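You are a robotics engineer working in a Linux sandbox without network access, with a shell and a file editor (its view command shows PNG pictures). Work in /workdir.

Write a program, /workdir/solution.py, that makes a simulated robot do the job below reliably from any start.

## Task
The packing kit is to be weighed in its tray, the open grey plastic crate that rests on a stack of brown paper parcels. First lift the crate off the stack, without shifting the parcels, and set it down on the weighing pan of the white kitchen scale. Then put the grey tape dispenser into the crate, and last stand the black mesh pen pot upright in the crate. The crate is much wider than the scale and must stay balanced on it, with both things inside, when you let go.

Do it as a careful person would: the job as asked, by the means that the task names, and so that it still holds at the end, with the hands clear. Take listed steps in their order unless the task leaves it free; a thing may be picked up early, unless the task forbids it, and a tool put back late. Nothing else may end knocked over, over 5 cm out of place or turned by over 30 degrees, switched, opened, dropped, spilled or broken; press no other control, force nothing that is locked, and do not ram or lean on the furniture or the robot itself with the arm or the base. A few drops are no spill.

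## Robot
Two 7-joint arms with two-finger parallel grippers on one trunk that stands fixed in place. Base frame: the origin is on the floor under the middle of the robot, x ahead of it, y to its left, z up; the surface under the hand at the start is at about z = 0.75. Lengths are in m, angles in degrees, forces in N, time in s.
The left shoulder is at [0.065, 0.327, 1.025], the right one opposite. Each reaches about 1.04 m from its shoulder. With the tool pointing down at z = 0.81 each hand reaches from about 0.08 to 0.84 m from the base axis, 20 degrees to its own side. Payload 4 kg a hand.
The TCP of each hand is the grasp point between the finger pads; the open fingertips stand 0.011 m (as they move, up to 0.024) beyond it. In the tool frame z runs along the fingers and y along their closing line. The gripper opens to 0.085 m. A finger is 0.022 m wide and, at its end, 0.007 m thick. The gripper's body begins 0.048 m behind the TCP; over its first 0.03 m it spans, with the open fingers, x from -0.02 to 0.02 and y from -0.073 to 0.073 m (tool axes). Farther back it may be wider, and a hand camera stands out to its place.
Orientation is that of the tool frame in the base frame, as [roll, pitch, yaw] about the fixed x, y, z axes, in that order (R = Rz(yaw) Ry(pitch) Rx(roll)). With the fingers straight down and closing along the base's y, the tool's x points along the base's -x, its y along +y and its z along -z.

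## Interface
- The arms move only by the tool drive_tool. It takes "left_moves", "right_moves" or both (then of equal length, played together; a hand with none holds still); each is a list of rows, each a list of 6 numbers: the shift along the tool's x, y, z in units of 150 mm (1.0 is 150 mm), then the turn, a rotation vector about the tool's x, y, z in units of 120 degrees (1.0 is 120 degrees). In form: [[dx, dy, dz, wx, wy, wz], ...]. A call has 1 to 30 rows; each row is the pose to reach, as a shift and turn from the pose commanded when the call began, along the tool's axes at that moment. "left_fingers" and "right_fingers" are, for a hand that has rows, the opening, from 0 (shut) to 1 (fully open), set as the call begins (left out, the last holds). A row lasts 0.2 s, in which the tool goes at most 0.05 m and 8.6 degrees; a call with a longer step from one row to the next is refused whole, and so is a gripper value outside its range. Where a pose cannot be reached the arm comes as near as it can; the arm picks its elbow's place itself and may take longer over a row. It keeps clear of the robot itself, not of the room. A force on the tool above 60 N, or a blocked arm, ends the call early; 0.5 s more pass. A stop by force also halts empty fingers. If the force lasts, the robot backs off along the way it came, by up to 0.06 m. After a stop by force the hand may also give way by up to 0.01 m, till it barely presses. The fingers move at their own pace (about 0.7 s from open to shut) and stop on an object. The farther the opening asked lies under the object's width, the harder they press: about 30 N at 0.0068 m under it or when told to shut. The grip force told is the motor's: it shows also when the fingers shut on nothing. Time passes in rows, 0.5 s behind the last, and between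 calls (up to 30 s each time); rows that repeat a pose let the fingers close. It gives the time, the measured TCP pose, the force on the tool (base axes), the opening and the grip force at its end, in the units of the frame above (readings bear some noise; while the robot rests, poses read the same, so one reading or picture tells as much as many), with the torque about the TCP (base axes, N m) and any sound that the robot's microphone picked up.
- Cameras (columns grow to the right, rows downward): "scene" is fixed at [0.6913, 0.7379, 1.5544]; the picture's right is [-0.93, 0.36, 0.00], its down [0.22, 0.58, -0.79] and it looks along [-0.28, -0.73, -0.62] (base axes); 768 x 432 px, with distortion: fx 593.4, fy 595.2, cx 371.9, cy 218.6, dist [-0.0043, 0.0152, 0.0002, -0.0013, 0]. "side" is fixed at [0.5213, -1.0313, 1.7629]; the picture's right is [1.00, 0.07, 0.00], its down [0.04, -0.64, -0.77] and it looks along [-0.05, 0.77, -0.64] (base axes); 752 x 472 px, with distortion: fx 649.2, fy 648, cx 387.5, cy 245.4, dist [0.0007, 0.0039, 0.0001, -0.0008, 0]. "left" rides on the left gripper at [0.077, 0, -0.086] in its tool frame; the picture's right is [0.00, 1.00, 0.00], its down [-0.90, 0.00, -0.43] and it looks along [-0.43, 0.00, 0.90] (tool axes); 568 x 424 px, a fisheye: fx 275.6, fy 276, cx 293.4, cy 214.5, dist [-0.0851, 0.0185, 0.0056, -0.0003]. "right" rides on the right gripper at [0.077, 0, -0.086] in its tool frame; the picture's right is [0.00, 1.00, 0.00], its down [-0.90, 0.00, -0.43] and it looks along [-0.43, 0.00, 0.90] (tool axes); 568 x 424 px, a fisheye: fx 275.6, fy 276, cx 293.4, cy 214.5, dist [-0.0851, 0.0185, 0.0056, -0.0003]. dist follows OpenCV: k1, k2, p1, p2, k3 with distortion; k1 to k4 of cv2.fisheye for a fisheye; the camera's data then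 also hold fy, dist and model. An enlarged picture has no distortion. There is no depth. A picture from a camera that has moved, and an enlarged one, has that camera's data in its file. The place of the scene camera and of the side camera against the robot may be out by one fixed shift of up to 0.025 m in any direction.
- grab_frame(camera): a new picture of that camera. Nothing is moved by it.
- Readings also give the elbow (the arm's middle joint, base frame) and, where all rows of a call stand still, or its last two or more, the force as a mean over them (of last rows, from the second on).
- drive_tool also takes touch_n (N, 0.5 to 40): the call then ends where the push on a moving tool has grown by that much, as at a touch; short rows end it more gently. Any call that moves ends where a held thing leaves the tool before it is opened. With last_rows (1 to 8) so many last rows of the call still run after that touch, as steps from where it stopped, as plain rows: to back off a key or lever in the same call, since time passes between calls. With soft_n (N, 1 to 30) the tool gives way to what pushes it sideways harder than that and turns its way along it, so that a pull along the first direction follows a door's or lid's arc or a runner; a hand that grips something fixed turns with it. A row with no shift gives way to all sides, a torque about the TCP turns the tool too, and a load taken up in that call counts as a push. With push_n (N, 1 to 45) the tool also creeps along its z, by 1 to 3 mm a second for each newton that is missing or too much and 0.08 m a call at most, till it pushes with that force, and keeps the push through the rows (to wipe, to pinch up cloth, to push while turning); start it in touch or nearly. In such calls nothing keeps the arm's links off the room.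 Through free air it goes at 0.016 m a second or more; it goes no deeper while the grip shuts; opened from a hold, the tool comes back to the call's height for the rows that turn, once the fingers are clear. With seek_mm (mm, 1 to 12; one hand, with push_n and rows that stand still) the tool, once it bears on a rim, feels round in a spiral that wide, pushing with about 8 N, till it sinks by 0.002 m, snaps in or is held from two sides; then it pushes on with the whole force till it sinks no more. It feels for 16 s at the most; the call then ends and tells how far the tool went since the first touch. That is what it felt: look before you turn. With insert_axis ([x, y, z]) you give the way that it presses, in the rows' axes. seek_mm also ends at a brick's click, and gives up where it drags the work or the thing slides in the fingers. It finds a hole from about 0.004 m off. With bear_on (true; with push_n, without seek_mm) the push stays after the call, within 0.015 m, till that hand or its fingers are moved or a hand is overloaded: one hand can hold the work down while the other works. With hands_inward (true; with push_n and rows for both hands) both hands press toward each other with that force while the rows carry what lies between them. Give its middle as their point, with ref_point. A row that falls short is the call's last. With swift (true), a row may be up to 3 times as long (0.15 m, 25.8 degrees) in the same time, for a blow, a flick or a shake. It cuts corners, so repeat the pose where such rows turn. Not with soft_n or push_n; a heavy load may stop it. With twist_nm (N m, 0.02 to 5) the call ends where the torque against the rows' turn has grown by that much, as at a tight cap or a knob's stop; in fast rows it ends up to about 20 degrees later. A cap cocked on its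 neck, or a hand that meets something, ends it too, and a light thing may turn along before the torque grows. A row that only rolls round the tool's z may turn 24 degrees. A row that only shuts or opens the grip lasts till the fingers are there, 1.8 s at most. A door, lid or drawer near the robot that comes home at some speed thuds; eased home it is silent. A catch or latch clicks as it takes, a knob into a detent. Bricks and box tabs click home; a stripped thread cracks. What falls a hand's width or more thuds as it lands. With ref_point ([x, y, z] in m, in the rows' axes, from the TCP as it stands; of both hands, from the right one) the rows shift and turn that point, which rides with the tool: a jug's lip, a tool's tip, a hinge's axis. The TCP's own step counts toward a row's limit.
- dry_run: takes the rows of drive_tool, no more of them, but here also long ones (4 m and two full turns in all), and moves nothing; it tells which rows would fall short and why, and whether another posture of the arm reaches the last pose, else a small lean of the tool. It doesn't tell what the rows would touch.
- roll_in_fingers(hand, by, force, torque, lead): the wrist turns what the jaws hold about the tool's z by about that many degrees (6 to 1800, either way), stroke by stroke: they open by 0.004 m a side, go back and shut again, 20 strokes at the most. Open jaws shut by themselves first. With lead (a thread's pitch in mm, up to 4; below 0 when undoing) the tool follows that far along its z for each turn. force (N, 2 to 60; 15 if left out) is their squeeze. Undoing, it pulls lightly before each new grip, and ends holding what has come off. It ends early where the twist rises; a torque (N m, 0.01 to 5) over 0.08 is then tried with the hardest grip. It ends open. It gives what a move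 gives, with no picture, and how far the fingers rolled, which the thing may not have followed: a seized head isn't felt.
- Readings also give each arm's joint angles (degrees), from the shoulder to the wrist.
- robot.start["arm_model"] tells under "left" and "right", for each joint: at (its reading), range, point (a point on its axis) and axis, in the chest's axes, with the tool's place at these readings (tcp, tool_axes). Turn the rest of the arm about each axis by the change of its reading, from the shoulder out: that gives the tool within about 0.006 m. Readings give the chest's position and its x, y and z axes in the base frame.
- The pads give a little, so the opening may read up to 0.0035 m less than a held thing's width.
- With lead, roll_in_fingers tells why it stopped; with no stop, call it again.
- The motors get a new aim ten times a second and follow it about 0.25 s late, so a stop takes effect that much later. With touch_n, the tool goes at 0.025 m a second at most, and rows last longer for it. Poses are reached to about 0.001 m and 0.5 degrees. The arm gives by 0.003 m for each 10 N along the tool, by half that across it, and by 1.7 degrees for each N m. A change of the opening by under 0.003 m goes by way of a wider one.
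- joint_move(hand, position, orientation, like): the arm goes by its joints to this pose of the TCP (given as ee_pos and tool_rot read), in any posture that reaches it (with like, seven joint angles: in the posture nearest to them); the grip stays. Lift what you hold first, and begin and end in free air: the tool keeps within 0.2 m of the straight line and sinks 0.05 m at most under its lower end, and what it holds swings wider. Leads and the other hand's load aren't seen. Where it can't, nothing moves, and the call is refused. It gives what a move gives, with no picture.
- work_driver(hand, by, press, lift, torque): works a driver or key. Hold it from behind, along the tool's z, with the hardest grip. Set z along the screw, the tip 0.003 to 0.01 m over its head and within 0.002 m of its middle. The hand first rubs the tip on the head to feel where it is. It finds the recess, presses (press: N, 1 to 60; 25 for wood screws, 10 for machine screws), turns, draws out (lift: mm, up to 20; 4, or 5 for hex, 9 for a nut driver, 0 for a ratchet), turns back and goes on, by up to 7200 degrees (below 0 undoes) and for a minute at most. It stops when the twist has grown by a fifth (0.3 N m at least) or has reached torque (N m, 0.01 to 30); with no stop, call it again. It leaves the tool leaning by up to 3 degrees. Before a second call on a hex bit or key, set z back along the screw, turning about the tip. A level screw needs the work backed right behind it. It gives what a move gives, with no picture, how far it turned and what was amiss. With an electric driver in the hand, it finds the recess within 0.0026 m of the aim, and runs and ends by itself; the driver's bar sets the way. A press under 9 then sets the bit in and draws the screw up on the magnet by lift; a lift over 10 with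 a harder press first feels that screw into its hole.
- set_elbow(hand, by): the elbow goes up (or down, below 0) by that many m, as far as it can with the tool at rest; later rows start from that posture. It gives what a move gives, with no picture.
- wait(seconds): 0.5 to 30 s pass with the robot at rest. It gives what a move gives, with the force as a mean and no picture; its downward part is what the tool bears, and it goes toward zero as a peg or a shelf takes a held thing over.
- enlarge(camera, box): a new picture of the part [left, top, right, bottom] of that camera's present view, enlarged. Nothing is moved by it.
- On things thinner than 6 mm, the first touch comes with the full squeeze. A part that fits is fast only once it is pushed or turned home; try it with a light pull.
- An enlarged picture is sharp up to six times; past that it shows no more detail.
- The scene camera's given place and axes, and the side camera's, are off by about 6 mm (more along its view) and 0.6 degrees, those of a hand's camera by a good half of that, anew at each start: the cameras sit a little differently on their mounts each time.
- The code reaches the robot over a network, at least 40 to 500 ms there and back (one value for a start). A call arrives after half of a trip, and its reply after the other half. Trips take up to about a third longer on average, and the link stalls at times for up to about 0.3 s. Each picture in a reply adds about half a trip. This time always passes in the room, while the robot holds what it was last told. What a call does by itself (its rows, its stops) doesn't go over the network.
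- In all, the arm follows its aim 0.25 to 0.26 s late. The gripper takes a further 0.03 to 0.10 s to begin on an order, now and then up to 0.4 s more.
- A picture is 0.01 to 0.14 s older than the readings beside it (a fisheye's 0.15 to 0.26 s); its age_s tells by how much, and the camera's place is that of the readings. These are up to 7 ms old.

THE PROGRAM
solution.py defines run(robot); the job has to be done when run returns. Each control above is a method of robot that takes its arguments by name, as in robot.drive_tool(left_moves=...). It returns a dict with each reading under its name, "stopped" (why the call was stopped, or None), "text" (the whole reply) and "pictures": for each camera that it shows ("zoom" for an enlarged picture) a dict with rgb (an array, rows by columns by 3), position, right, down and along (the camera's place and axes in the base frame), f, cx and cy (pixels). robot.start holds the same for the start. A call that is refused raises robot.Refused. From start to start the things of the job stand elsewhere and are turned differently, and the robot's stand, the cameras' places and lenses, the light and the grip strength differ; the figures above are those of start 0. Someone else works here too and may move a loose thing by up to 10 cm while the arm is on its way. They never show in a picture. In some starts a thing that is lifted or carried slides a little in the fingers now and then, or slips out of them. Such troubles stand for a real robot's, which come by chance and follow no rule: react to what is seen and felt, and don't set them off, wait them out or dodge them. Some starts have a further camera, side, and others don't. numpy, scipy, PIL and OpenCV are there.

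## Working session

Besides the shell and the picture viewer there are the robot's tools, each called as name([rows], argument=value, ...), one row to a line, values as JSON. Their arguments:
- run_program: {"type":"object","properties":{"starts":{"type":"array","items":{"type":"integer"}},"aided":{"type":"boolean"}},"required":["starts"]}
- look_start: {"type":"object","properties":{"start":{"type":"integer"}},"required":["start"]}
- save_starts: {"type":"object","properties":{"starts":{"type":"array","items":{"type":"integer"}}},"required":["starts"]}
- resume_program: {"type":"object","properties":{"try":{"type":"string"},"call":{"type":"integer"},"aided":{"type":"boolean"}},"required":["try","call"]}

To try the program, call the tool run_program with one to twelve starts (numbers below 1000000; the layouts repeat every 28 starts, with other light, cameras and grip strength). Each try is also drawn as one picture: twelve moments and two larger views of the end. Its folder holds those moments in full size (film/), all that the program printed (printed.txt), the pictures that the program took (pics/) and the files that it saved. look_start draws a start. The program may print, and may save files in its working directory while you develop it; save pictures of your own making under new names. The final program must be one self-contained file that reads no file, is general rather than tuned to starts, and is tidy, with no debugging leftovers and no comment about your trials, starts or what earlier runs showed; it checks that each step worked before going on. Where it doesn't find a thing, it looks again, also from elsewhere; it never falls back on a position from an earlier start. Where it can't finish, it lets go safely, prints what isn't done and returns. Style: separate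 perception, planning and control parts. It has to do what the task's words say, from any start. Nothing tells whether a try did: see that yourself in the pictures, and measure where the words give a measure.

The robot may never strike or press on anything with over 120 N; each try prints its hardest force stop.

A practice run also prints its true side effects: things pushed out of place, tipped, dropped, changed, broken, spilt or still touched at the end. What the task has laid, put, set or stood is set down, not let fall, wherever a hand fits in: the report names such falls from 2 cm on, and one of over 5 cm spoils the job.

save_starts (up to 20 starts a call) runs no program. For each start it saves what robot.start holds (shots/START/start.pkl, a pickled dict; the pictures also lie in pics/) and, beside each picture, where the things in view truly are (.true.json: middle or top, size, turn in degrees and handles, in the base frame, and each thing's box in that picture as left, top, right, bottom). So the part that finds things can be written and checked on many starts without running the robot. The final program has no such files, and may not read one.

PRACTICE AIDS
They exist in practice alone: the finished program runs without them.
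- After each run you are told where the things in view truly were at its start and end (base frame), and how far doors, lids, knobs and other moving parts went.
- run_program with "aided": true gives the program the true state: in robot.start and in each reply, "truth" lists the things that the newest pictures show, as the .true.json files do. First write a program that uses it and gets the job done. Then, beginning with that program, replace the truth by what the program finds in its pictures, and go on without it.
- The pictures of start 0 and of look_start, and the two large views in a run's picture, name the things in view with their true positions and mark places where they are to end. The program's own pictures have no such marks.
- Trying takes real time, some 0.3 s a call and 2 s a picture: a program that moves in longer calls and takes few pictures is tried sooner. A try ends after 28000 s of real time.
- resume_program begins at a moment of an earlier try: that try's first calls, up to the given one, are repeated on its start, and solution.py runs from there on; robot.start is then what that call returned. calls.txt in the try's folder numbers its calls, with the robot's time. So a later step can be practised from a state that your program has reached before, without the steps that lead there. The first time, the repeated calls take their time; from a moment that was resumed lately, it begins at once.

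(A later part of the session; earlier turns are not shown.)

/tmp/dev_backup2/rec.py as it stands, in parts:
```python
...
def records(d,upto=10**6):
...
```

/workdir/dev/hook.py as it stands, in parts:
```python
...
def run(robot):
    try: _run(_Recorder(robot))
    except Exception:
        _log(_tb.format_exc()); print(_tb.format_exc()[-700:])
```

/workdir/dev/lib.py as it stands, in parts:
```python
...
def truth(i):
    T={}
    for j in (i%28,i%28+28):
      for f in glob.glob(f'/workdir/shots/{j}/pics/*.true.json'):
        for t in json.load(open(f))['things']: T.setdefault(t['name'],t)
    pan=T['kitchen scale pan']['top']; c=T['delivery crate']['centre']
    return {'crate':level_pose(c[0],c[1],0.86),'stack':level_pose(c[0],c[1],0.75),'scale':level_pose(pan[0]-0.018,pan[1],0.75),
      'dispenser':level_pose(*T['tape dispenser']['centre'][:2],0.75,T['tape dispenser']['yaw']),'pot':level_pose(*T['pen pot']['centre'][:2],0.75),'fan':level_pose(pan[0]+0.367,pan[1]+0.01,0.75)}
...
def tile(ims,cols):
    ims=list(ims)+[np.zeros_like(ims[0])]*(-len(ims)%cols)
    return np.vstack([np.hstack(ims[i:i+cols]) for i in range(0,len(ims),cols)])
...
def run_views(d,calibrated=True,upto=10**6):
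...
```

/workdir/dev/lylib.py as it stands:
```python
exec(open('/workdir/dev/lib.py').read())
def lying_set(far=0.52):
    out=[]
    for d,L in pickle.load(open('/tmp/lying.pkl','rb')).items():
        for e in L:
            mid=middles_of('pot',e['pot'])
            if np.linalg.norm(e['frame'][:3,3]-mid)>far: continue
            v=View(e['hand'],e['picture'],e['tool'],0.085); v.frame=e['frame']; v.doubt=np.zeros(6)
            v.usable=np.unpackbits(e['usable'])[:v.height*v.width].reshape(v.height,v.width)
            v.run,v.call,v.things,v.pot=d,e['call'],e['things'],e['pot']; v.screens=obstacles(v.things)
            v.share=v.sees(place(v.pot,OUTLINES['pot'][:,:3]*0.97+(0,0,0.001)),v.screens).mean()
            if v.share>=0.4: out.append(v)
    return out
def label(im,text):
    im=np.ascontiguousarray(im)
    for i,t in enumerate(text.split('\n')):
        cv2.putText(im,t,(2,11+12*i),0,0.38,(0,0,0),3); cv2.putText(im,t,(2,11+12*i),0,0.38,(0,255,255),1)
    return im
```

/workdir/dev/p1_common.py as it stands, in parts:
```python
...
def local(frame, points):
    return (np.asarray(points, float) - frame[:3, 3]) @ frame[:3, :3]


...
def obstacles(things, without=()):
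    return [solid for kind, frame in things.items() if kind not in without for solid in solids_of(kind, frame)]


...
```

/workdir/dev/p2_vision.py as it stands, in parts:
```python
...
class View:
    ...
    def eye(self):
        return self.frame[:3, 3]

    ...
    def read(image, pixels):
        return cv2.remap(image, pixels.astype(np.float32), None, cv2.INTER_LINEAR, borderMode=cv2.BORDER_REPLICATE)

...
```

run_program(starts=[4,1,8,9,13,11,15], aided=true)

```text
start 4: the program ran to its end; ended at 157 s after 86 calls; force stops 0; side effects: pen pot tipped; marker was pushed out of place; picture: runs/021_start4/film.png
truly, at the start (base frame, m): delivery crate middle [0.46, 0.3, 0.92], turned -90.0 degrees; kitchen scale pan top [0.508, -0.1, 0.768], turned -90.0 degrees; tape dispenser middle [0.389, -0.372, 0.786], turned 14.0 degrees; crate top [0.46, 0.3, 0.872], turned -90.0 degrees; pen pot middle [0.673, 0.058, 0.799], turned -135.0 degrees; wrapped pack of box blanks middle [0.46, 0.3, 0.832], turned -90.0 degrees; kitchen scale tare button middle [0.404, -0.155, 0.769], slid to -0.0 (shut 0.0, open 0.002); kitchen scale middle [0.49, -0.1, 0.759], turned -90.0 degrees; wrapped pack of box blanks middle [0.46, 0.3, 0.777], turned -90.0 degrees; desk fan vanes middle [0.843, -0.09, 1.015], turned to -0.0 degrees (shut 0.0, open 180.0); order card middle [0.6, -0.35, 0.75], turned -88.0 degrees
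truly, at the end (base frame, m): delivery crate middle [0.46, 0.3, 0.92], turned -90.0 degrees; kitchen scale pan top [0.508, -0.1, 0.768], turned -90.0 degrees; tape dispenser middle [0.389, -0.372, 0.786], turned 14.0 degrees; crate top [0.46, 0.3, 0.872], turned -90.0 degrees; pen pot middle [0.489, -0.557, 0.79], turned 54.0 degrees; ink pad middle [0.599, -0.505, 0.757], turned -90.0 degrees; marker pen middle [0.63, -0.628, 0.758], turned -2.0 degrees; ink pad lid middle [0.671, -0.505, 0.752], turned to 180.0 degrees (shut 0.0, open 180.0); sponge middle [0.63, -0.72, 0.766]; order card middle [0.6, -0.35, 0.75], turned -88.0 degrees; round sticker middle [0.746, -0.473, 0.751], turned -90.0 degrees; round sticker middle [0.746, -0.435, 0.751], turned -90.0 degrees; tongs middle [0.765, -0.686, 0.765], turned -88.0 degrees; backing card of the stickers middle [0.765, -0.435, 0.75], turned -90.0 degrees; round sticker middle [0.746, -0.397, 0.751], turned -90.0 degrees; round sticker middle [0.784, -0.473, 0.751], turned -90.0 degrees
truly, parts that move: kitchen scale tare button slides from 0 (shut) to 2 (open) mm: -0 at the start, -0 to -0 on the way, -0 at the end; desk fan vanes turns from 0 (shut) to 180 (open) degrees: -0 at the start, -0 to -0 on the way, -0 at the end; desk fan speed dial turns from 0 (shut) to 120 (open) degrees: 0 at the start, 0 to 0 on the way, 0 at the end; top green box blank tuck flap turns from 90 (shut) to 0 (open) degrees: -0.1 at the start, -0.1 to -0.1 on the way, -0.1 at the end; green box blank tuck flap turns from 90 (shut) to 0 (open) degrees: 0 at the start, 0 to 0 on the way, 0 at the end; top green box blank left dust flap turns from 90 (shut) to 0 (open) degrees: 0 at the start, 0 to 0 on the way, 0 at the end; top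 green box blank left back hook flap turns from 90 (shut) to 0 (open) degrees: -0 at the start, -0 to -0 on the way, -0 at the end; green box blank left back hook flap turns from 90 (shut) to 0 (open) degrees: -0 at the start, -0 to -0 on the way, -0 at the end
target 1
{'name': 'pen pot', 'centre': [0.537, -0.578, 0.797], 'size': [0.08, 0.08, 0.098], 'yaw': 137.0, 'tilt': 99, 'foot_top_z': [0.746, 0.848]}
Not done: the crate isn't seen to be set down on the scale's pan; the tape dispenser isn't seen to be set down in the crate; the pen pot isn't seen to be stood upright in the crate.

start 1: the program ran to its end; ended at 151 s after 100 calls; force stops 0; side effects: pen pot tipped; picture: runs/021_start1/film.png
truly, at the start (base frame, m): delivery crate middle [0.46, 0.3, 0.92], turned -90.0 degrees; kitchen scale pan top [0.508, -0.1, 0.768], turned -90.0 degrees; tape dispenser middle [0.379, -0.492, 0.786], turned -178.0 degrees; crate top [0.46, 0.3, 0.872], turned -90.0 degrees; pen pot middle [0.69, 0.042, 0.799], turned 35.0 degrees; wrapped pack of box blanks middle [0.46, 0.3, 0.832], turned -90.0 degrees; kitchen scale tare button middle [0.404, -0.155, 0.769], slid to -0.0 (shut 0.0, open 0.002); wrapped pack of box blanks middle [0.46, 0.3, 0.777], turned -90.0 degrees; kitchen scale middle [0.49, -0.1, 0.759], turned -90.0 degrees; desk fan vanes middle [0.843, -0.09, 1.015], turned to -0.0 degrees (shut 0.0, open 180.0)
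truly, at the end (base frame, m): delivery crate middle [0.46, 0.3, 0.92], turned -90.0 degrees; kitchen scale pan top [0.508, -0.1, 0.768], turned -90.0 degrees; tape dispenser middle [0.379, -0.492, 0.786], turned -178.0 degrees; crate top [0.46, 0.3, 0.872], turned -90.0 degrees; pen pot middle [0.411, -0.215, 0.8], turned -176.0 degrees; kitchen scale tare button middle [0.404, -0.155, 0.769], slid to -0.0 (shut 0.0, open 0.002); kitchen scale middle [0.49, -0.1, 0.759], turned -90.0 degrees; order card middle [0.6, -0.35, 0.75], turned -88.0 degrees; ink pad middle [0.599, -0.505, 0.757], turned -90.0 degrees; rubber stamp middle [0.75, -0.32, 0.789], turned -90.0 degrees; round sticker middle [0.746, -0.397, 0.751], turned -90.0 degrees; ink pad lid middle [0.671, -0.505, 0.752], turned to 180.0 degrees (shut 0.0, open 180.0); round sticker middle [0.746, -0.435, 0.751], turned -90.0 degrees; round sticker middle [0.784, -0.397, 0.751], turned -90.0 degrees; backing card of the stickers middle [0.765, -0.435, 0.75], turned -90.0 degrees; round sticker middle [0.746, -0.473, 0.751], turned -90.0 degrees
truly, parts that move: kitchen scale tare button slides from 0 (shut) to 2 (open) mm: -0 at the start, -0 to -0 on the way, -0 at the end; desk fan vanes turns from 0 (shut) to 180 (open) degrees: -0 at the start, -0 to -0 on the way, -0 at the end; desk fan speed dial turns from 0 (shut) to 120 (open) degrees: 0 at the start, 0 to 0 on the way, 0 at the end; top green box blank tuck flap turns from 90 (shut) to 0 (open) degrees: -0.1 at the start, -0.1 to -0.1 on the way, -0.1 at the end; green box blank tuck flap turns from 90 (shut) to 0 (open) degrees: 0 at the start, 0 to 0 on the way, 0 at the end; top green box blank left dust flap turns from 90 (shut) to 0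 (open) degrees: 0 at the start, 0 to 0 on the way, 0 at the end; top green box blank left back hook flap turns from 90 (shut) to 0 (open) degrees: -0 at the start, -0 to -0 on the way, -0 at the end; green box blank left back hook flap turns from 90 (shut) to 0 (open) degrees: -0 at the start, -0 to -0 on the way, -0 at the end
target 2
{'name': 'pen pot', 'centre': [0.411, -0.215, 0.8], 'size': [0.08, 0.08, 0.098], 'yaw': -176.0, 'tilt': 75, 'foot_top_z': [0.733, 0.866]}
Not done: the crate isn't seen to be set down on the scale's pan; the tape dispenser isn't seen to be set down in the crate; the pen pot isn't seen to be stood upright in the crate.

start 8: the program ran to its end; ended at 72 s after 13 calls; force stops 0; side effects: none; picture: runs/021_start8/film.png
truly, at the start (base frame, m): delivery crate middle [0.51, 0.35, 0.92], turned -90.0 degrees; kitchen scale pan top [0.558, -0.05, 0.768], turned -90.0 degrees; tape dispenser middle [0.394, -0.461, 0.786], turned -147.0 degrees; crate top [0.51, 0.35, 0.872], turned -90.0 degrees; pen pot middle [0.791, 0.207, 0.799], turned -165.0 degrees; wrapped pack of box blanks middle [0.51, 0.35, 0.832], turned -90.0 degrees; wrapped pack of box blanks middle [0.51, 0.35, 0.777], turned -90.0 degrees; kitchen scale tare button middle [0.454, -0.105, 0.769], slid to -0.0 (shut 0.0, open 0.002); kitchen scale middle [0.54, -0.05, 0.759], turned -90.0 degrees
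truly, at the end (base frame, m): delivery crate middle [0.51, 0.35, 0.92], turned -90.0 degrees; kitchen scale pan top [0.558, -0.05, 0.768], turned -90.0 degrees; tape dispenser middle [0.394, -0.461, 0.786], turned -147.0 degrees; crate top [0.51, 0.35, 0.872], turned -90.0 degrees; pen pot middle [0.888, 0.224, 0.799], turned -163.0 degrees; top green box blank left dust flap middle [0.77, 0.325, 0.758], turned to 0.0 degrees (shut 90.0, open 0.0); green box blank left dust flap middle [0.77, 0.325, 0.757], turned to 0.0 degrees (shut 90.0, open 0.0); top green box blank left back hook flap middle [0.858, 0.311, 0.758], turned to -0.0 degrees (shut 90.0, open 0.0); green box blank left back hook flap middle [0.855, 0.319, 0.754], turned to -0.0 degrees (shut 90.0, open 0.0); green box blank left back hook flap middle [0.857, 0.32, 0.756], turned to -0.0 degrees (shut 90.0, open 0.0); desk fan speed dial middle [0.865, -0.04, 0.797], turned to 0.0 degrees (shut 0.0, open 120.0); desk fan vanes middle [0.893, -0.04, 1.015], turned to -0.0 degrees (shut 0.0, open 180.0); desk fan middle [0.935, -0.04, 0.949], turned -90.0 degrees; top green box blank left side wall middle [0.958, 0.315, 0.758], turned to 0.0 degrees (shut 90.0, open 0.0); top green box blank lid middle [0.768, 0.414, 0.758], turned to 0.0 degrees (shut 90.0, open 0.0); top green box blank tuck flap middle [0.698, 0.413, 0.758], turned to -0.1 degrees (shut 90.0, open 0.0)
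truly, parts that move: kitchen scale tare button slides from 0 (shut) to 2 (open) mm: -0 at the start, -0 to -0 on the way, -0 at the end; desk fan vanes turns from 0 (shut) to 180 (open) degrees: -0 at the start, -0 to -0 on the way, -0 at the end; top green box blank tuck flap turns from 90 (shut) to 0 (open) degrees: -0.1 at the start, -0.1 to -0.1 on the way, -0.1 at the end; top green box blank left dust flap turns from 90 (shut) to 0 (open) degrees: 0 at the start, 0 to 0 on the way, 0 at the end; top green box blank lid turns from 90 (shut) to 0 (open) degrees: 0 at the start, 0 to 0 on the way, 0 at the end; top green box blank left back hook flap turns from 90 (shut) to 0 (open) degrees: -0 at the start, -0 to -0 on the way, -0 at the end; desk fan speed dial turns from 0 (shut) to 120 (open) degrees: 0 at the start, 0 to 0 on the way, 0 at the end; top green box blank left side wall turns from 90 (shut) to 0 (open) degrees: 0 at the start, 0 to 0 on the way, 0 at the end
target 0
the pot has moved
Not done: the crate isn't seen to be set down on the scale's pan; the tape dispenser isn't seen to be set down in the crate; the pen pot isn't seen to be stood upright in the crate.

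start 9: the program ran to its end; ended at 64 s after 16 calls; force stops 0; side effects: none; picture: runs/021_start9/film.png
truly, at the start (base frame, m): delivery crate middle [0.46, 0.3, 0.92], turned -90.0 degrees; kitchen scale pan top [0.508, -0.1, 0.768], turned -90.0 degrees; tape dispenser middle [0.41, -0.52, 0.786], turned -98.0 degrees; crate top [0.46, 0.3, 0.872], turned -90.0 degrees; pen pot middle [0.685, 0.053, 0.799], turned -145.0 degrees; wrapped pack of box blanks middle [0.46, 0.3, 0.832], turned -90.0 degrees; kitchen scale tare button middle [0.404, -0.155, 0.769], slid to -0.0 (shut 0.0, open 0.002); kitchen scale middle [0.49, -0.1, 0.759], turned -90.0 degrees; wrapped pack of box blanks middle [0.46, 0.3, 0.777], turned -90.0 degrees
truly, at the end (base frame, m): delivery crate middle [0.46, 0.3, 0.92], turned -90.0 degrees; kitchen scale pan top [0.508, -0.1, 0.768], turned -90.0 degrees; tape dispenser middle [0.41, -0.52, 0.786], turned -98.0 degrees; crate top [0.46, 0.3, 0.872], turned -90.0 degrees; pen pot middle [0.709, 0.123, 0.799], turned -146.0 degrees; desk fan speed dial middle [0.815, -0.09, 0.797], turned to 0.0 degrees (shut 0.0, open 120.0); desk fan vanes middle [0.843, -0.09, 1.015], turned to -0.0 degrees (shut 0.0, open 180.0); kitchen scale middle [0.49, -0.1, 0.759], turned -90.0 degrees; desk fan middle [0.885, -0.09, 0.949], turned -90.0 degrees; top green box blank left dust flap middle [0.72, 0.275, 0.758], turned to 0.0 degrees (shut 90.0, open 0.0); green box blank left dust flap middle [0.72, 0.275, 0.757], turned to 0.0 degrees (shut 90.0, open 0.0); top green box blank left back hook flap middle [0.808, 0.262, 0.758], turned to -0.0 degrees (shut 90.0, open 0.0); green box blank left back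 hook flap middle [0.808, 0.262, 0.757], turned to -0.0 degrees (shut 90.0, open 0.0); green box blank left back hook flap middle [0.805, 0.269, 0.754], turned to -0.0 degrees (shut 90.0, open 0.0); green box blank left back hook flap middle [0.807, 0.27, 0.756], turned to -0.0 degrees (shut 90.0, open 0.0); kitchen scale tare button middle [0.404, -0.155, 0.769], slid to -0.0 (shut 0.0, open 0.002)
truly, parts that move: kitchen scale tare button slides from 0 (shut) to 2 (open) mm: -0 at the start, -0 to -0 on the way, -0 at the end; desk fan vanes turns from 0 (shut) to 180 (open) degrees: -0 at the start, -0 to -0 on the way, -0 at the end; desk fan speed dial turns from 0 (shut) to 120 (open) degrees: 0 at the start, 0 to 0 on the way, 0 at the end; top green box blank tuck flap turns from 90 (shut) to 0 (open) degrees: -0.1 at the start, -0.1 to -0.1 on the way, -0.1 at the end; top green box blank left dust flap turns from 90 (shut) to 0 (open) degrees: 0 at the start, 0 to 0 on the way, 0 at the end; top green box blank left back hook flap turns from 90 (shut) to 0 (open) degrees: -0 at the start, -0 to -0 on the way, -0 at the end; green box blank left back hook flap turns from 90 (shut) to 0 (open) degrees: -0 at the start, -0 to -0 on the way, -0 at the end; green box blank left back hook flap turns from 90 (shut) to 0 (open) degrees: -0 at the start, -0 to -0 on the way, -0 at the end
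target 3
the pot isn't between the fingers
Not done: the crate isn't seen to be set down on the scale's pan; the tape dispenser isn't seen to be set down in the crate; the pen pot isn't seen to be stood upright in the crate.

start 13: the program ran to its end; ended at 127 s after 85 calls; force stops 0; side effects: pen pot tipped; picture: runs/021_start13/film.png
truly, at the start (base frame, m): delivery crate middle [0.51, 0.25, 0.92], turned -90.0 degrees; kitchen scale pan top [0.558, -0.15, 0.768], turned -90.0 degrees; tape dispenser middle [0.477, -0.59, 0.786], turned -94.0 degrees; crate top [0.51, 0.25, 0.872], turned -90.0 degrees; pen pot middle [0.794, 0.124, 0.799], turned 162.0 degrees; wrapped pack of box blanks middle [0.51, 0.25, 0.832], turned -90.0 degrees; kitchen scale tare button middle [0.454, -0.205, 0.769], slid to -0.0 (shut 0.0, open 0.002); wrapped pack of box blanks middle [0.51, 0.25, 0.777], turned -90.0 degrees; kitchen scale middle [0.54, -0.15, 0.759], turned -90.0 degrees
truly, at the end (base frame, m): delivery crate middle [0.51, 0.25, 0.92], turned -90.0 degrees; kitchen scale pan top [0.558, -0.15, 0.768], turned -90.0 degrees; tape dispenser middle [0.477, -0.59, 0.786], turned -94.0 degrees; crate top [0.51, 0.25, 0.872], turned -90.0 degrees; pen pot middle [0.679, -0.302, 0.79], turned -117.0 degrees; order card middle [0.65, -0.4, 0.75], turned -88.0 degrees; rubber stamp middle [0.8, -0.37, 0.789], turned -90.0 degrees; kitchen scale middle [0.54, -0.15, 0.759], turned -90.0 degrees; round sticker middle [0.796, -0.447, 0.751], turned -90.0 degrees; kitchen scale tare button middle [0.454, -0.205, 0.769], slid to -0.0 (shut 0.0, open 0.002); round sticker middle [0.834, -0.447, 0.751], turned -90.0 degrees; round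 sticker middle [0.796, -0.485, 0.751], turned -90.0 degrees; desk fan speed dial middle [0.865, -0.14, 0.797], turned to 0.0 degrees (shut 0.0, open 120.0); backing card of the stickers middle [0.815, -0.485, 0.75], turned -90.0 degrees; round sticker middle [0.834, -0.485, 0.751], turned -90.0 degrees; ink pad middle [0.649, -0.555, 0.757], turned -90.0 degrees
truly, parts that move: kitchen scale tare button slides from 0 (shut) to 2 (open) mm: -0 at the start, -0 to -0 on the way, -0 at the end; desk fan vanes turns from 0 (shut) to 180 (open) degrees: -0 at the start, -0 to -0 on the way, -0 at the end; top green box blank left dust flap turns from 90 (shut) to 0 (open) degrees: 0 at the start, 0 to 0 on the way, 0 at the end; top green box blank left back hook flap turns from 90 (shut) to 0 (open) degrees: -0 at the start, -0 to -0 on the way, -0 at the end; green box blank left back hook flap turns from 90 (shut) to 0 (open) degrees: -0 at the start, -0 to -0 on the way, -0 at the end; green box blank left back hook flap turns from 90 (shut) to 0 (open) degrees: -0 at the start, -0 to -0 on the way, -0 at the end; green box blank left back hook flap turns from 90 (shut) to 0 (open) degrees: -0 at the start, -0 to -0 on the way, -0 at the end; desk fan speed dial turns from 0 (shut) to 120 (open) degrees: 0 at the start, 0 to 0 on the way, 0 at the end
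target 4
{'name': 'pen pot', 'centre': [0.679, -0.302, 0.79], 'size': [0.08, 0.08, 0.098], 'yaw': -117.0, 'tilt': 90, 'foot_top_z': [0.743, 0.837]}
Not done: the crate isn't seen to be set down on the scale's pan; the tape dispenser isn't seen to be set down in the crate; the pen pot isn't seen to be stood upright in the crate.

start 11: the program ran to its end; ended at 156 s after 75 calls; force stops 0; side effects: pen pot tipped; picture: runs/021_start11/film.png
truly, at the start (base frame, m): delivery crate middle [0.46, 0.25, 0.92], turned -90.0 degrees; kitchen scale pan top [0.508, -0.15, 0.768], turned -90.0 degrees; tape dispenser middle [0.383, -0.604, 0.786], turned 62.0 degrees; crate top [0.46, 0.25, 0.872], turned -90.0 degrees; pen pot middle [0.669, 0.034, 0.799], turned -171.0 degrees; wrapped pack of box blanks middle [0.46, 0.25, 0.832], turned -90.0 degrees; wrapped pack of box blanks middle [0.46, 0.25, 0.777], turned -90.0 degrees; kitchen scale tare button middle [0.404, -0.205, 0.769], slid to -0.0 (shut 0.0, open 0.002); kitchen scale middle [0.49, -0.15, 0.759], turned -90.0 degrees
truly, at the end (base frame, m): delivery crate middle [0.46, 0.25, 0.92], turned -90.0 degrees; kitchen scale pan top [0.508, -0.15, 0.768], turned -90.0 degrees; tape dispenser middle [0.383, -0.604, 0.786], turned 62.0 degrees; crate top [0.46, 0.25, 0.872], turned -90.0 degrees; pen pot middle [0.72, 0.286, 0.798], turned 60.0 degrees; top green box blank left dust flap middle [0.72, 0.225, 0.758], turned to -0.0 degrees (shut 90.0, open 0.0); top green box blank lid middle [0.718, 0.314, 0.758], turned to 0.0 degrees (shut 90.0, open 0.0); top green box blank tuck flap middle [0.648, 0.313, 0.758], turned to -0.2 degrees (shut 90.0, open 0.0); green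 box blank tuck flap middle [0.648, 0.313, 0.757], turned to -0.2 degrees (shut 90.0, open 0.0); green box blank tuck flap middle [0.645, 0.319, 0.754], turned to -0.0 degrees (shut 90.0, open 0.0); green box blank tuck flap middle [0.652, 0.346, 0.752], turned to -0.0 degrees (shut 90.0, open 0.0); green box blank left back hook flap middle [0.805, 0.234, 0.752], turned to -0.0 degrees (shut 90.0, open 0.0); green box blank left back hook flap middle [0.807, 0.22, 0.756], turned to -0.0 degrees (shut 90.0, open 0.0); green box blank left back hook flap middle [0.805, 0.219, 0.754], turned to -0.0 degrees (shut 90.0, open 0.0); top green box blank back wall middle [0.812, 0.316, 0.758], turned to 0.0 degrees (shut 90.0, open 0.0); top green box blank left back hook flap middle [0.808, 0.211, 0.758], turned to -0.0 degrees (shut 90.0, open 0.0)
truly, parts that move: kitchen scale tare button slides from 0 (shut) to 2 (open) mm: -0 at the start, -0 to -0 on the way, -0 at the end; desk fan vanes turns from 0 (shut) to 180 (open) degrees: -0 at the start, -0 to -0 on the way, -0 at the end; desk fan speed dial turns from 0 (shut) to 120 (open) degrees: 0 at the start, 0 to 0 on the way, 0 at the end; top green box blank tuck flap turns from 90 (shut) to 0 (open) degrees: -0.1 at the start, -0.2 to -0 on the way, -0.2 at the end; green box blank tuck flap turns from 90 (shut) to 0 (open) degrees: 0 at the start, -0.2 to 0 on the way, -0.2 at the end; top green box blank left dust flap turns from 90 (shut) to 0 (open) degrees: 0 at the start, 0 to 0 on the way, -0 at the end; top green box blank left back hook flap turns from 90 (shut) to 0 (open) degrees: -0 at the start, -0 to -0 on the way, -0 at the end; green box blank left back hook flap turns from 90 (shut) to 0 (open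) degrees: -0 at the start, -0 to -0 on the way, -0 at the end
target 0
{'name': 'pen pot', 'centre': [0.72, 0.286, 0.798], 'size': [0.08, 0.08, 0.098], 'yaw': 60.0, 'tilt': 90, 'foot_top_z': [0.751, 0.845]}
Not done: the crate isn't seen to be set down on the scale's pan; the tape dispenser isn't seen to be set down in the crate; the pen pot isn't seen to be stood upright in the crate.

start 15: the program ran to its end; ended at 173 s after 83 calls; force stops 0; side effects: pen pot tipped; picture: runs/021_start15/film.png
truly, at the start (base frame, m): delivery crate middle [0.46, 0.3, 0.92], turned -90.0 degrees; kitchen scale pan top [0.508, -0.1, 0.768], turned -90.0 degrees; tape dispenser middle [0.374, -0.541, 0.786], turned -13.0 degrees; crate top [0.46, 0.3, 0.872], turned -90.0 degrees; pen pot middle [0.703, 0.098, 0.799], turned -163.0 degrees; kitchen scale tare button middle [0.404, -0.155, 0.769], slid to -0.0 (shut 0.0, open 0.002); wrapped pack of box blanks middle [0.46, 0.3, 0.832], turned -90.0 degrees; kitchen scale middle [0.49, -0.1, 0.759], turned -90.0 degrees; wrapped pack of box blanks middle [0.46, 0.3, 0.777], turned -90.0 degrees; order card middle [0.6, -0.35, 0.75], turned -88.0 degrees; desk fan vanes middle [0.843, -0.09, 1.015], turned to -0.0 degrees (shut 0.0, open 180.0)
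truly, at the end (base frame, m): delivery crate middle [0.46, 0.3, 0.92], turned -90.0 degrees; kitchen scale pan top [0.508, -0.1, 0.768], turned -90.0 degrees; tape dispenser middle [0.374, -0.541, 0.786], turned -13.0 degrees; crate top [0.46, 0.3, 0.872], turned -90.0 degrees; pen pot middle [0.643, 0.166, 0.79], turned -174.0 degrees; desk fan speed dial middle [0.815, -0.09, 0.797], turned to 0.0 degrees (shut 0.0, open 120.0); top green box blank left dust flap middle [0.72, 0.275, 0.758], turned to -0.0 degrees (shut 90.0, open 0.0); kitchen scale middle [0.49, -0.1, 0.759], turned -90.0 degrees; desk fan middle [0.885, -0.09, 0.949], turned -90.0 degrees; top green box blank left back hook flap middle [0.808, 0.261, 0.758], turned to -0.0 degrees (shut 90.0, open 0.0); green box blank left back hook flap middle [0.808, 0.261, 0.757], turned to -0.0 degrees (shut 90.0, open 0.0); green box blank left back hook flap middle [0.805, 0.269, 0.754], turned to -0.0 degrees (shut 90.0, open 0.0); green box blank left back hook flap middle [0.807, 0.27, 0.756], turned to -0.0 degrees (shut 90.0, open 0.0); green box blank left back hook flap middle [0.805, 0.284, 0.752], turned to -0.0 degrees (shut 90.0, open 0.0); desk fan vanes middle [0.843, -0.09, 1.015], turned to -0.0 degrees (shut 0.0, open 180.0); top green box blank tuck flap middle [0.648, 0.363, 0.758], turned to -0.1 degrees (shut 90.0, open 0.0)
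truly, parts that move: kitchen scale tare button slides from 0 (shut) to 2 (open) mm: -0 at the start, -0 to -0 on the way, -0 at the end; desk fan vanes turns from 0 (shut) to 180 (open) degrees: -0 at the start, -0 to -0 on the way, -0 at the end; desk fan speed dial turns from 0 (shut) to 120 (open) degrees: 0 at the start, 0 to 0 on the way, 0 at the end; top green box blank tuck flap turns from 90 (shut) to 0 (open) degrees: -0.1 at the start, -0.1 to -0.1 on the way, -0.1 at the end; ink pad lid turns from 0 (shut) to 180 (open) degrees: 180 at the start, 180 to 180 on the way, 180 at the end; top green box blank left dust flap turns from 90 (shut) to 0 (open) degrees: 0 at the start, 0 to 0 on the way, -0 at the end; top green box blank left back hook flap turns from 90 (shut) to 0 (open) degrees: -0 at the start, -0 to -0 on the way, -0 at the end; green box blank left back hook flap turns from 90 (shut) to 0 (open) degrees: -0 at the start, -0 to -0 on the way, -0 at the end
target 5
{'name': 'pen pot', 'centre': [0.643, 0.166, 0.79], 'size': [0.08, 0.08, 0.098], 'yaw': -174.0, 'tilt': 90, 'foot_top_z': [0.738, 0.841]}
Not done: the crate isn't seen to be set down on the scale's pan; the tape dispenser isn't seen to be set down in the crate; the pen pot isn't seen to be stood upright in the crate.
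```

```bash
cd /workdir/dev; cat > meshlib.py <<'E'
exec(open('/workdir/dev/lylib.py').read())
def mesh_set(runs=('021_start4','021_start1','021_start13','021_start11','021_start15')):
    for d in runs:
        R=records('/workdir/runs/'+d); V={v.call:v for v in run_views(d)}; zs=[]; c=None
        for n,(name,a,rep) in enumerate(R):
            if name=='enlarge' and isinstance(rep,dict): zs.append(rep['pictures']['zoom'])
            elif name=='grab_frame' and zs:
                v=V[n]; v.tiles=zs; zs=[]; v.run=d; c=v.truth.get('pen pot',c); v.c=c
                v.things=truth(int(d.split('start')[1])); v.things.pop('pot'); v.screens=obstacles(v.things)
                yield v
def zoom_px(v,z,P):
    q=local(v.frame,P); return np.stack([z['f']*q[...,0]/q[...,2]+z['cx'],z['f']*q[...,1]/q[...,2]+z['cy']],-1)
E
cat > /tmp/a.py <<'E'
exec(open('/workdir/dev/meshlib.py').read())
ims=[]
for v in mesh_set():
    if v.c is None: continue
    P=np.array(v.c['centre']); best=min(v.tiles,key=lambda z:np.abs(zoom_px(v,z,P)-284).max()); px=zoom_px(v,best,P)
    if np.abs(px-284).max()>300: print('out',v.run,v.call); continue
    x,y=np.clip(px.astype(int)-110,0,568-220); 
    ims.append(label(best['rgb'][y:y+220,x:x+220,::-1],f"{v.run[9:]} {v.call} d{np.linalg.norm(P-v.eye):.2f} f{best['f']:.0f}"))
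print([round(z['f']) for z in v.tiles]); cv2.imwrite('/tmp/o.png',tile(ims,7))
E
python3 /tmp/a.py
```

```text
out 021_start11 66
out 021_start15 50
out 021_start15 70
[299, 695, 729, 1052, 299, 699]
```

View /tmp/o.png

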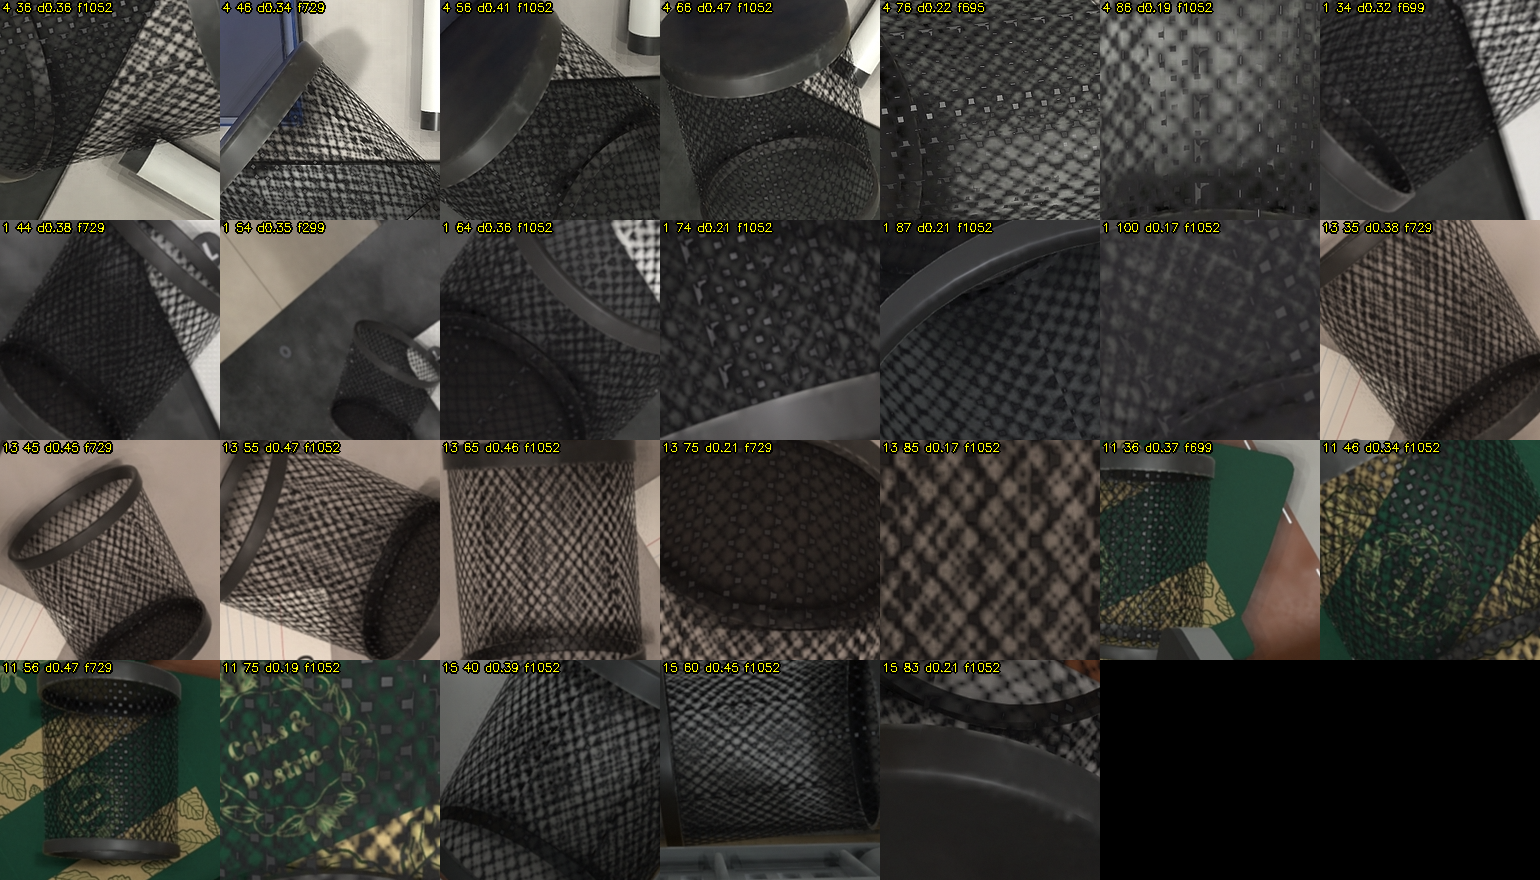

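```bash
cd /workdir/dev; cat > /tmp/a.py <<'E'
exec(open('/workdir/dev/meshlib.py').read())
def mesh_map(v):
    p=v.picture; K=np.array([[p['f'],0,p['cx']],[0,p['fy'],p['cy']],[0,0,1.]])
    grid=np.dstack(np.meshgrid(np.arange(v.width),np.arange(v.height))).astype(np.float32)
    rays=cv2.fisheye.undistortPoints(grid.reshape(1,-1,2),K,np.array(p['dist'])).reshape(v.height,v.width,2)
    out=np.full((v.height,v.width),np.nan,np.float32)
    for z in sorted(v.tiles,key=lambda z:z['f']):
        if z['f']<500: continue
        mid=np.array([(284-z['cx'])/z['f'],(284-z['cy'])/z['f'],1.0]); depth=(v.eye[2]-0.80)/max(-(v.frame[:3,:3]@mid)[2],0.2)
        k=min(0.0005*0+depth/z['f']/0.0005,1.0)
        g=cv2.resize(z['rgb'].astype(np.float32).mean(axis=2),None,fx=k,fy=k,interpolation=cv2.INTER_AREA)
        L=np.log(g+15); b=cv2.GaussianBlur(L,(0,0),0.9)
        bx=cv2.Sobel(b,-1,1,0)/8; by=cv2.Sobel(b,-1,0,1)/8
        lam=np.sqrt(np.maximum(cv2.cornerMinEigenVal(b,5,ksize=3),0))/2
        e=cv2.medianBlur(np.clip(lam*2500,0,255).astype(np.uint8),13).astype(np.float32)/2500
        px=(rays*z['f']+(z['cx'],z['cy'])+0.5)*k-0.5
        m=cv2.remap(e,px.astype(np.float32),None,cv2.INTER_LINEAR,borderMode=cv2.BORDER_CONSTANT,borderValue=np.nan)
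        out=np.where(np.isnan(m),out,m)
    return out
ims=[]
for i,v in enumerate(mesh_set()):
    if i%2: continue
    m=mesh_map(v); im=cv2.applyColorMap(np.clip((np.log(np.nan_to_num(m)+1e-4)-np.log(0.002))/np.log(25)*255,0,255).astype(np.uint8),cv2.COLORMAP_JET)
    ims.append(label(cv2.resize(np.hstack([v.picture['rgb'][:300,83:503,::-1],im[:300,83:503]]),None,fx=0.6,fy=0.6,interpolation=cv2.INTER_AREA),f"{v.run[9:]} {v.call}"))
cv2.imwrite('/tmp/o.png',tile(ims,3))
E
python3 /tmp/a.py
```

```text
(no output)
```

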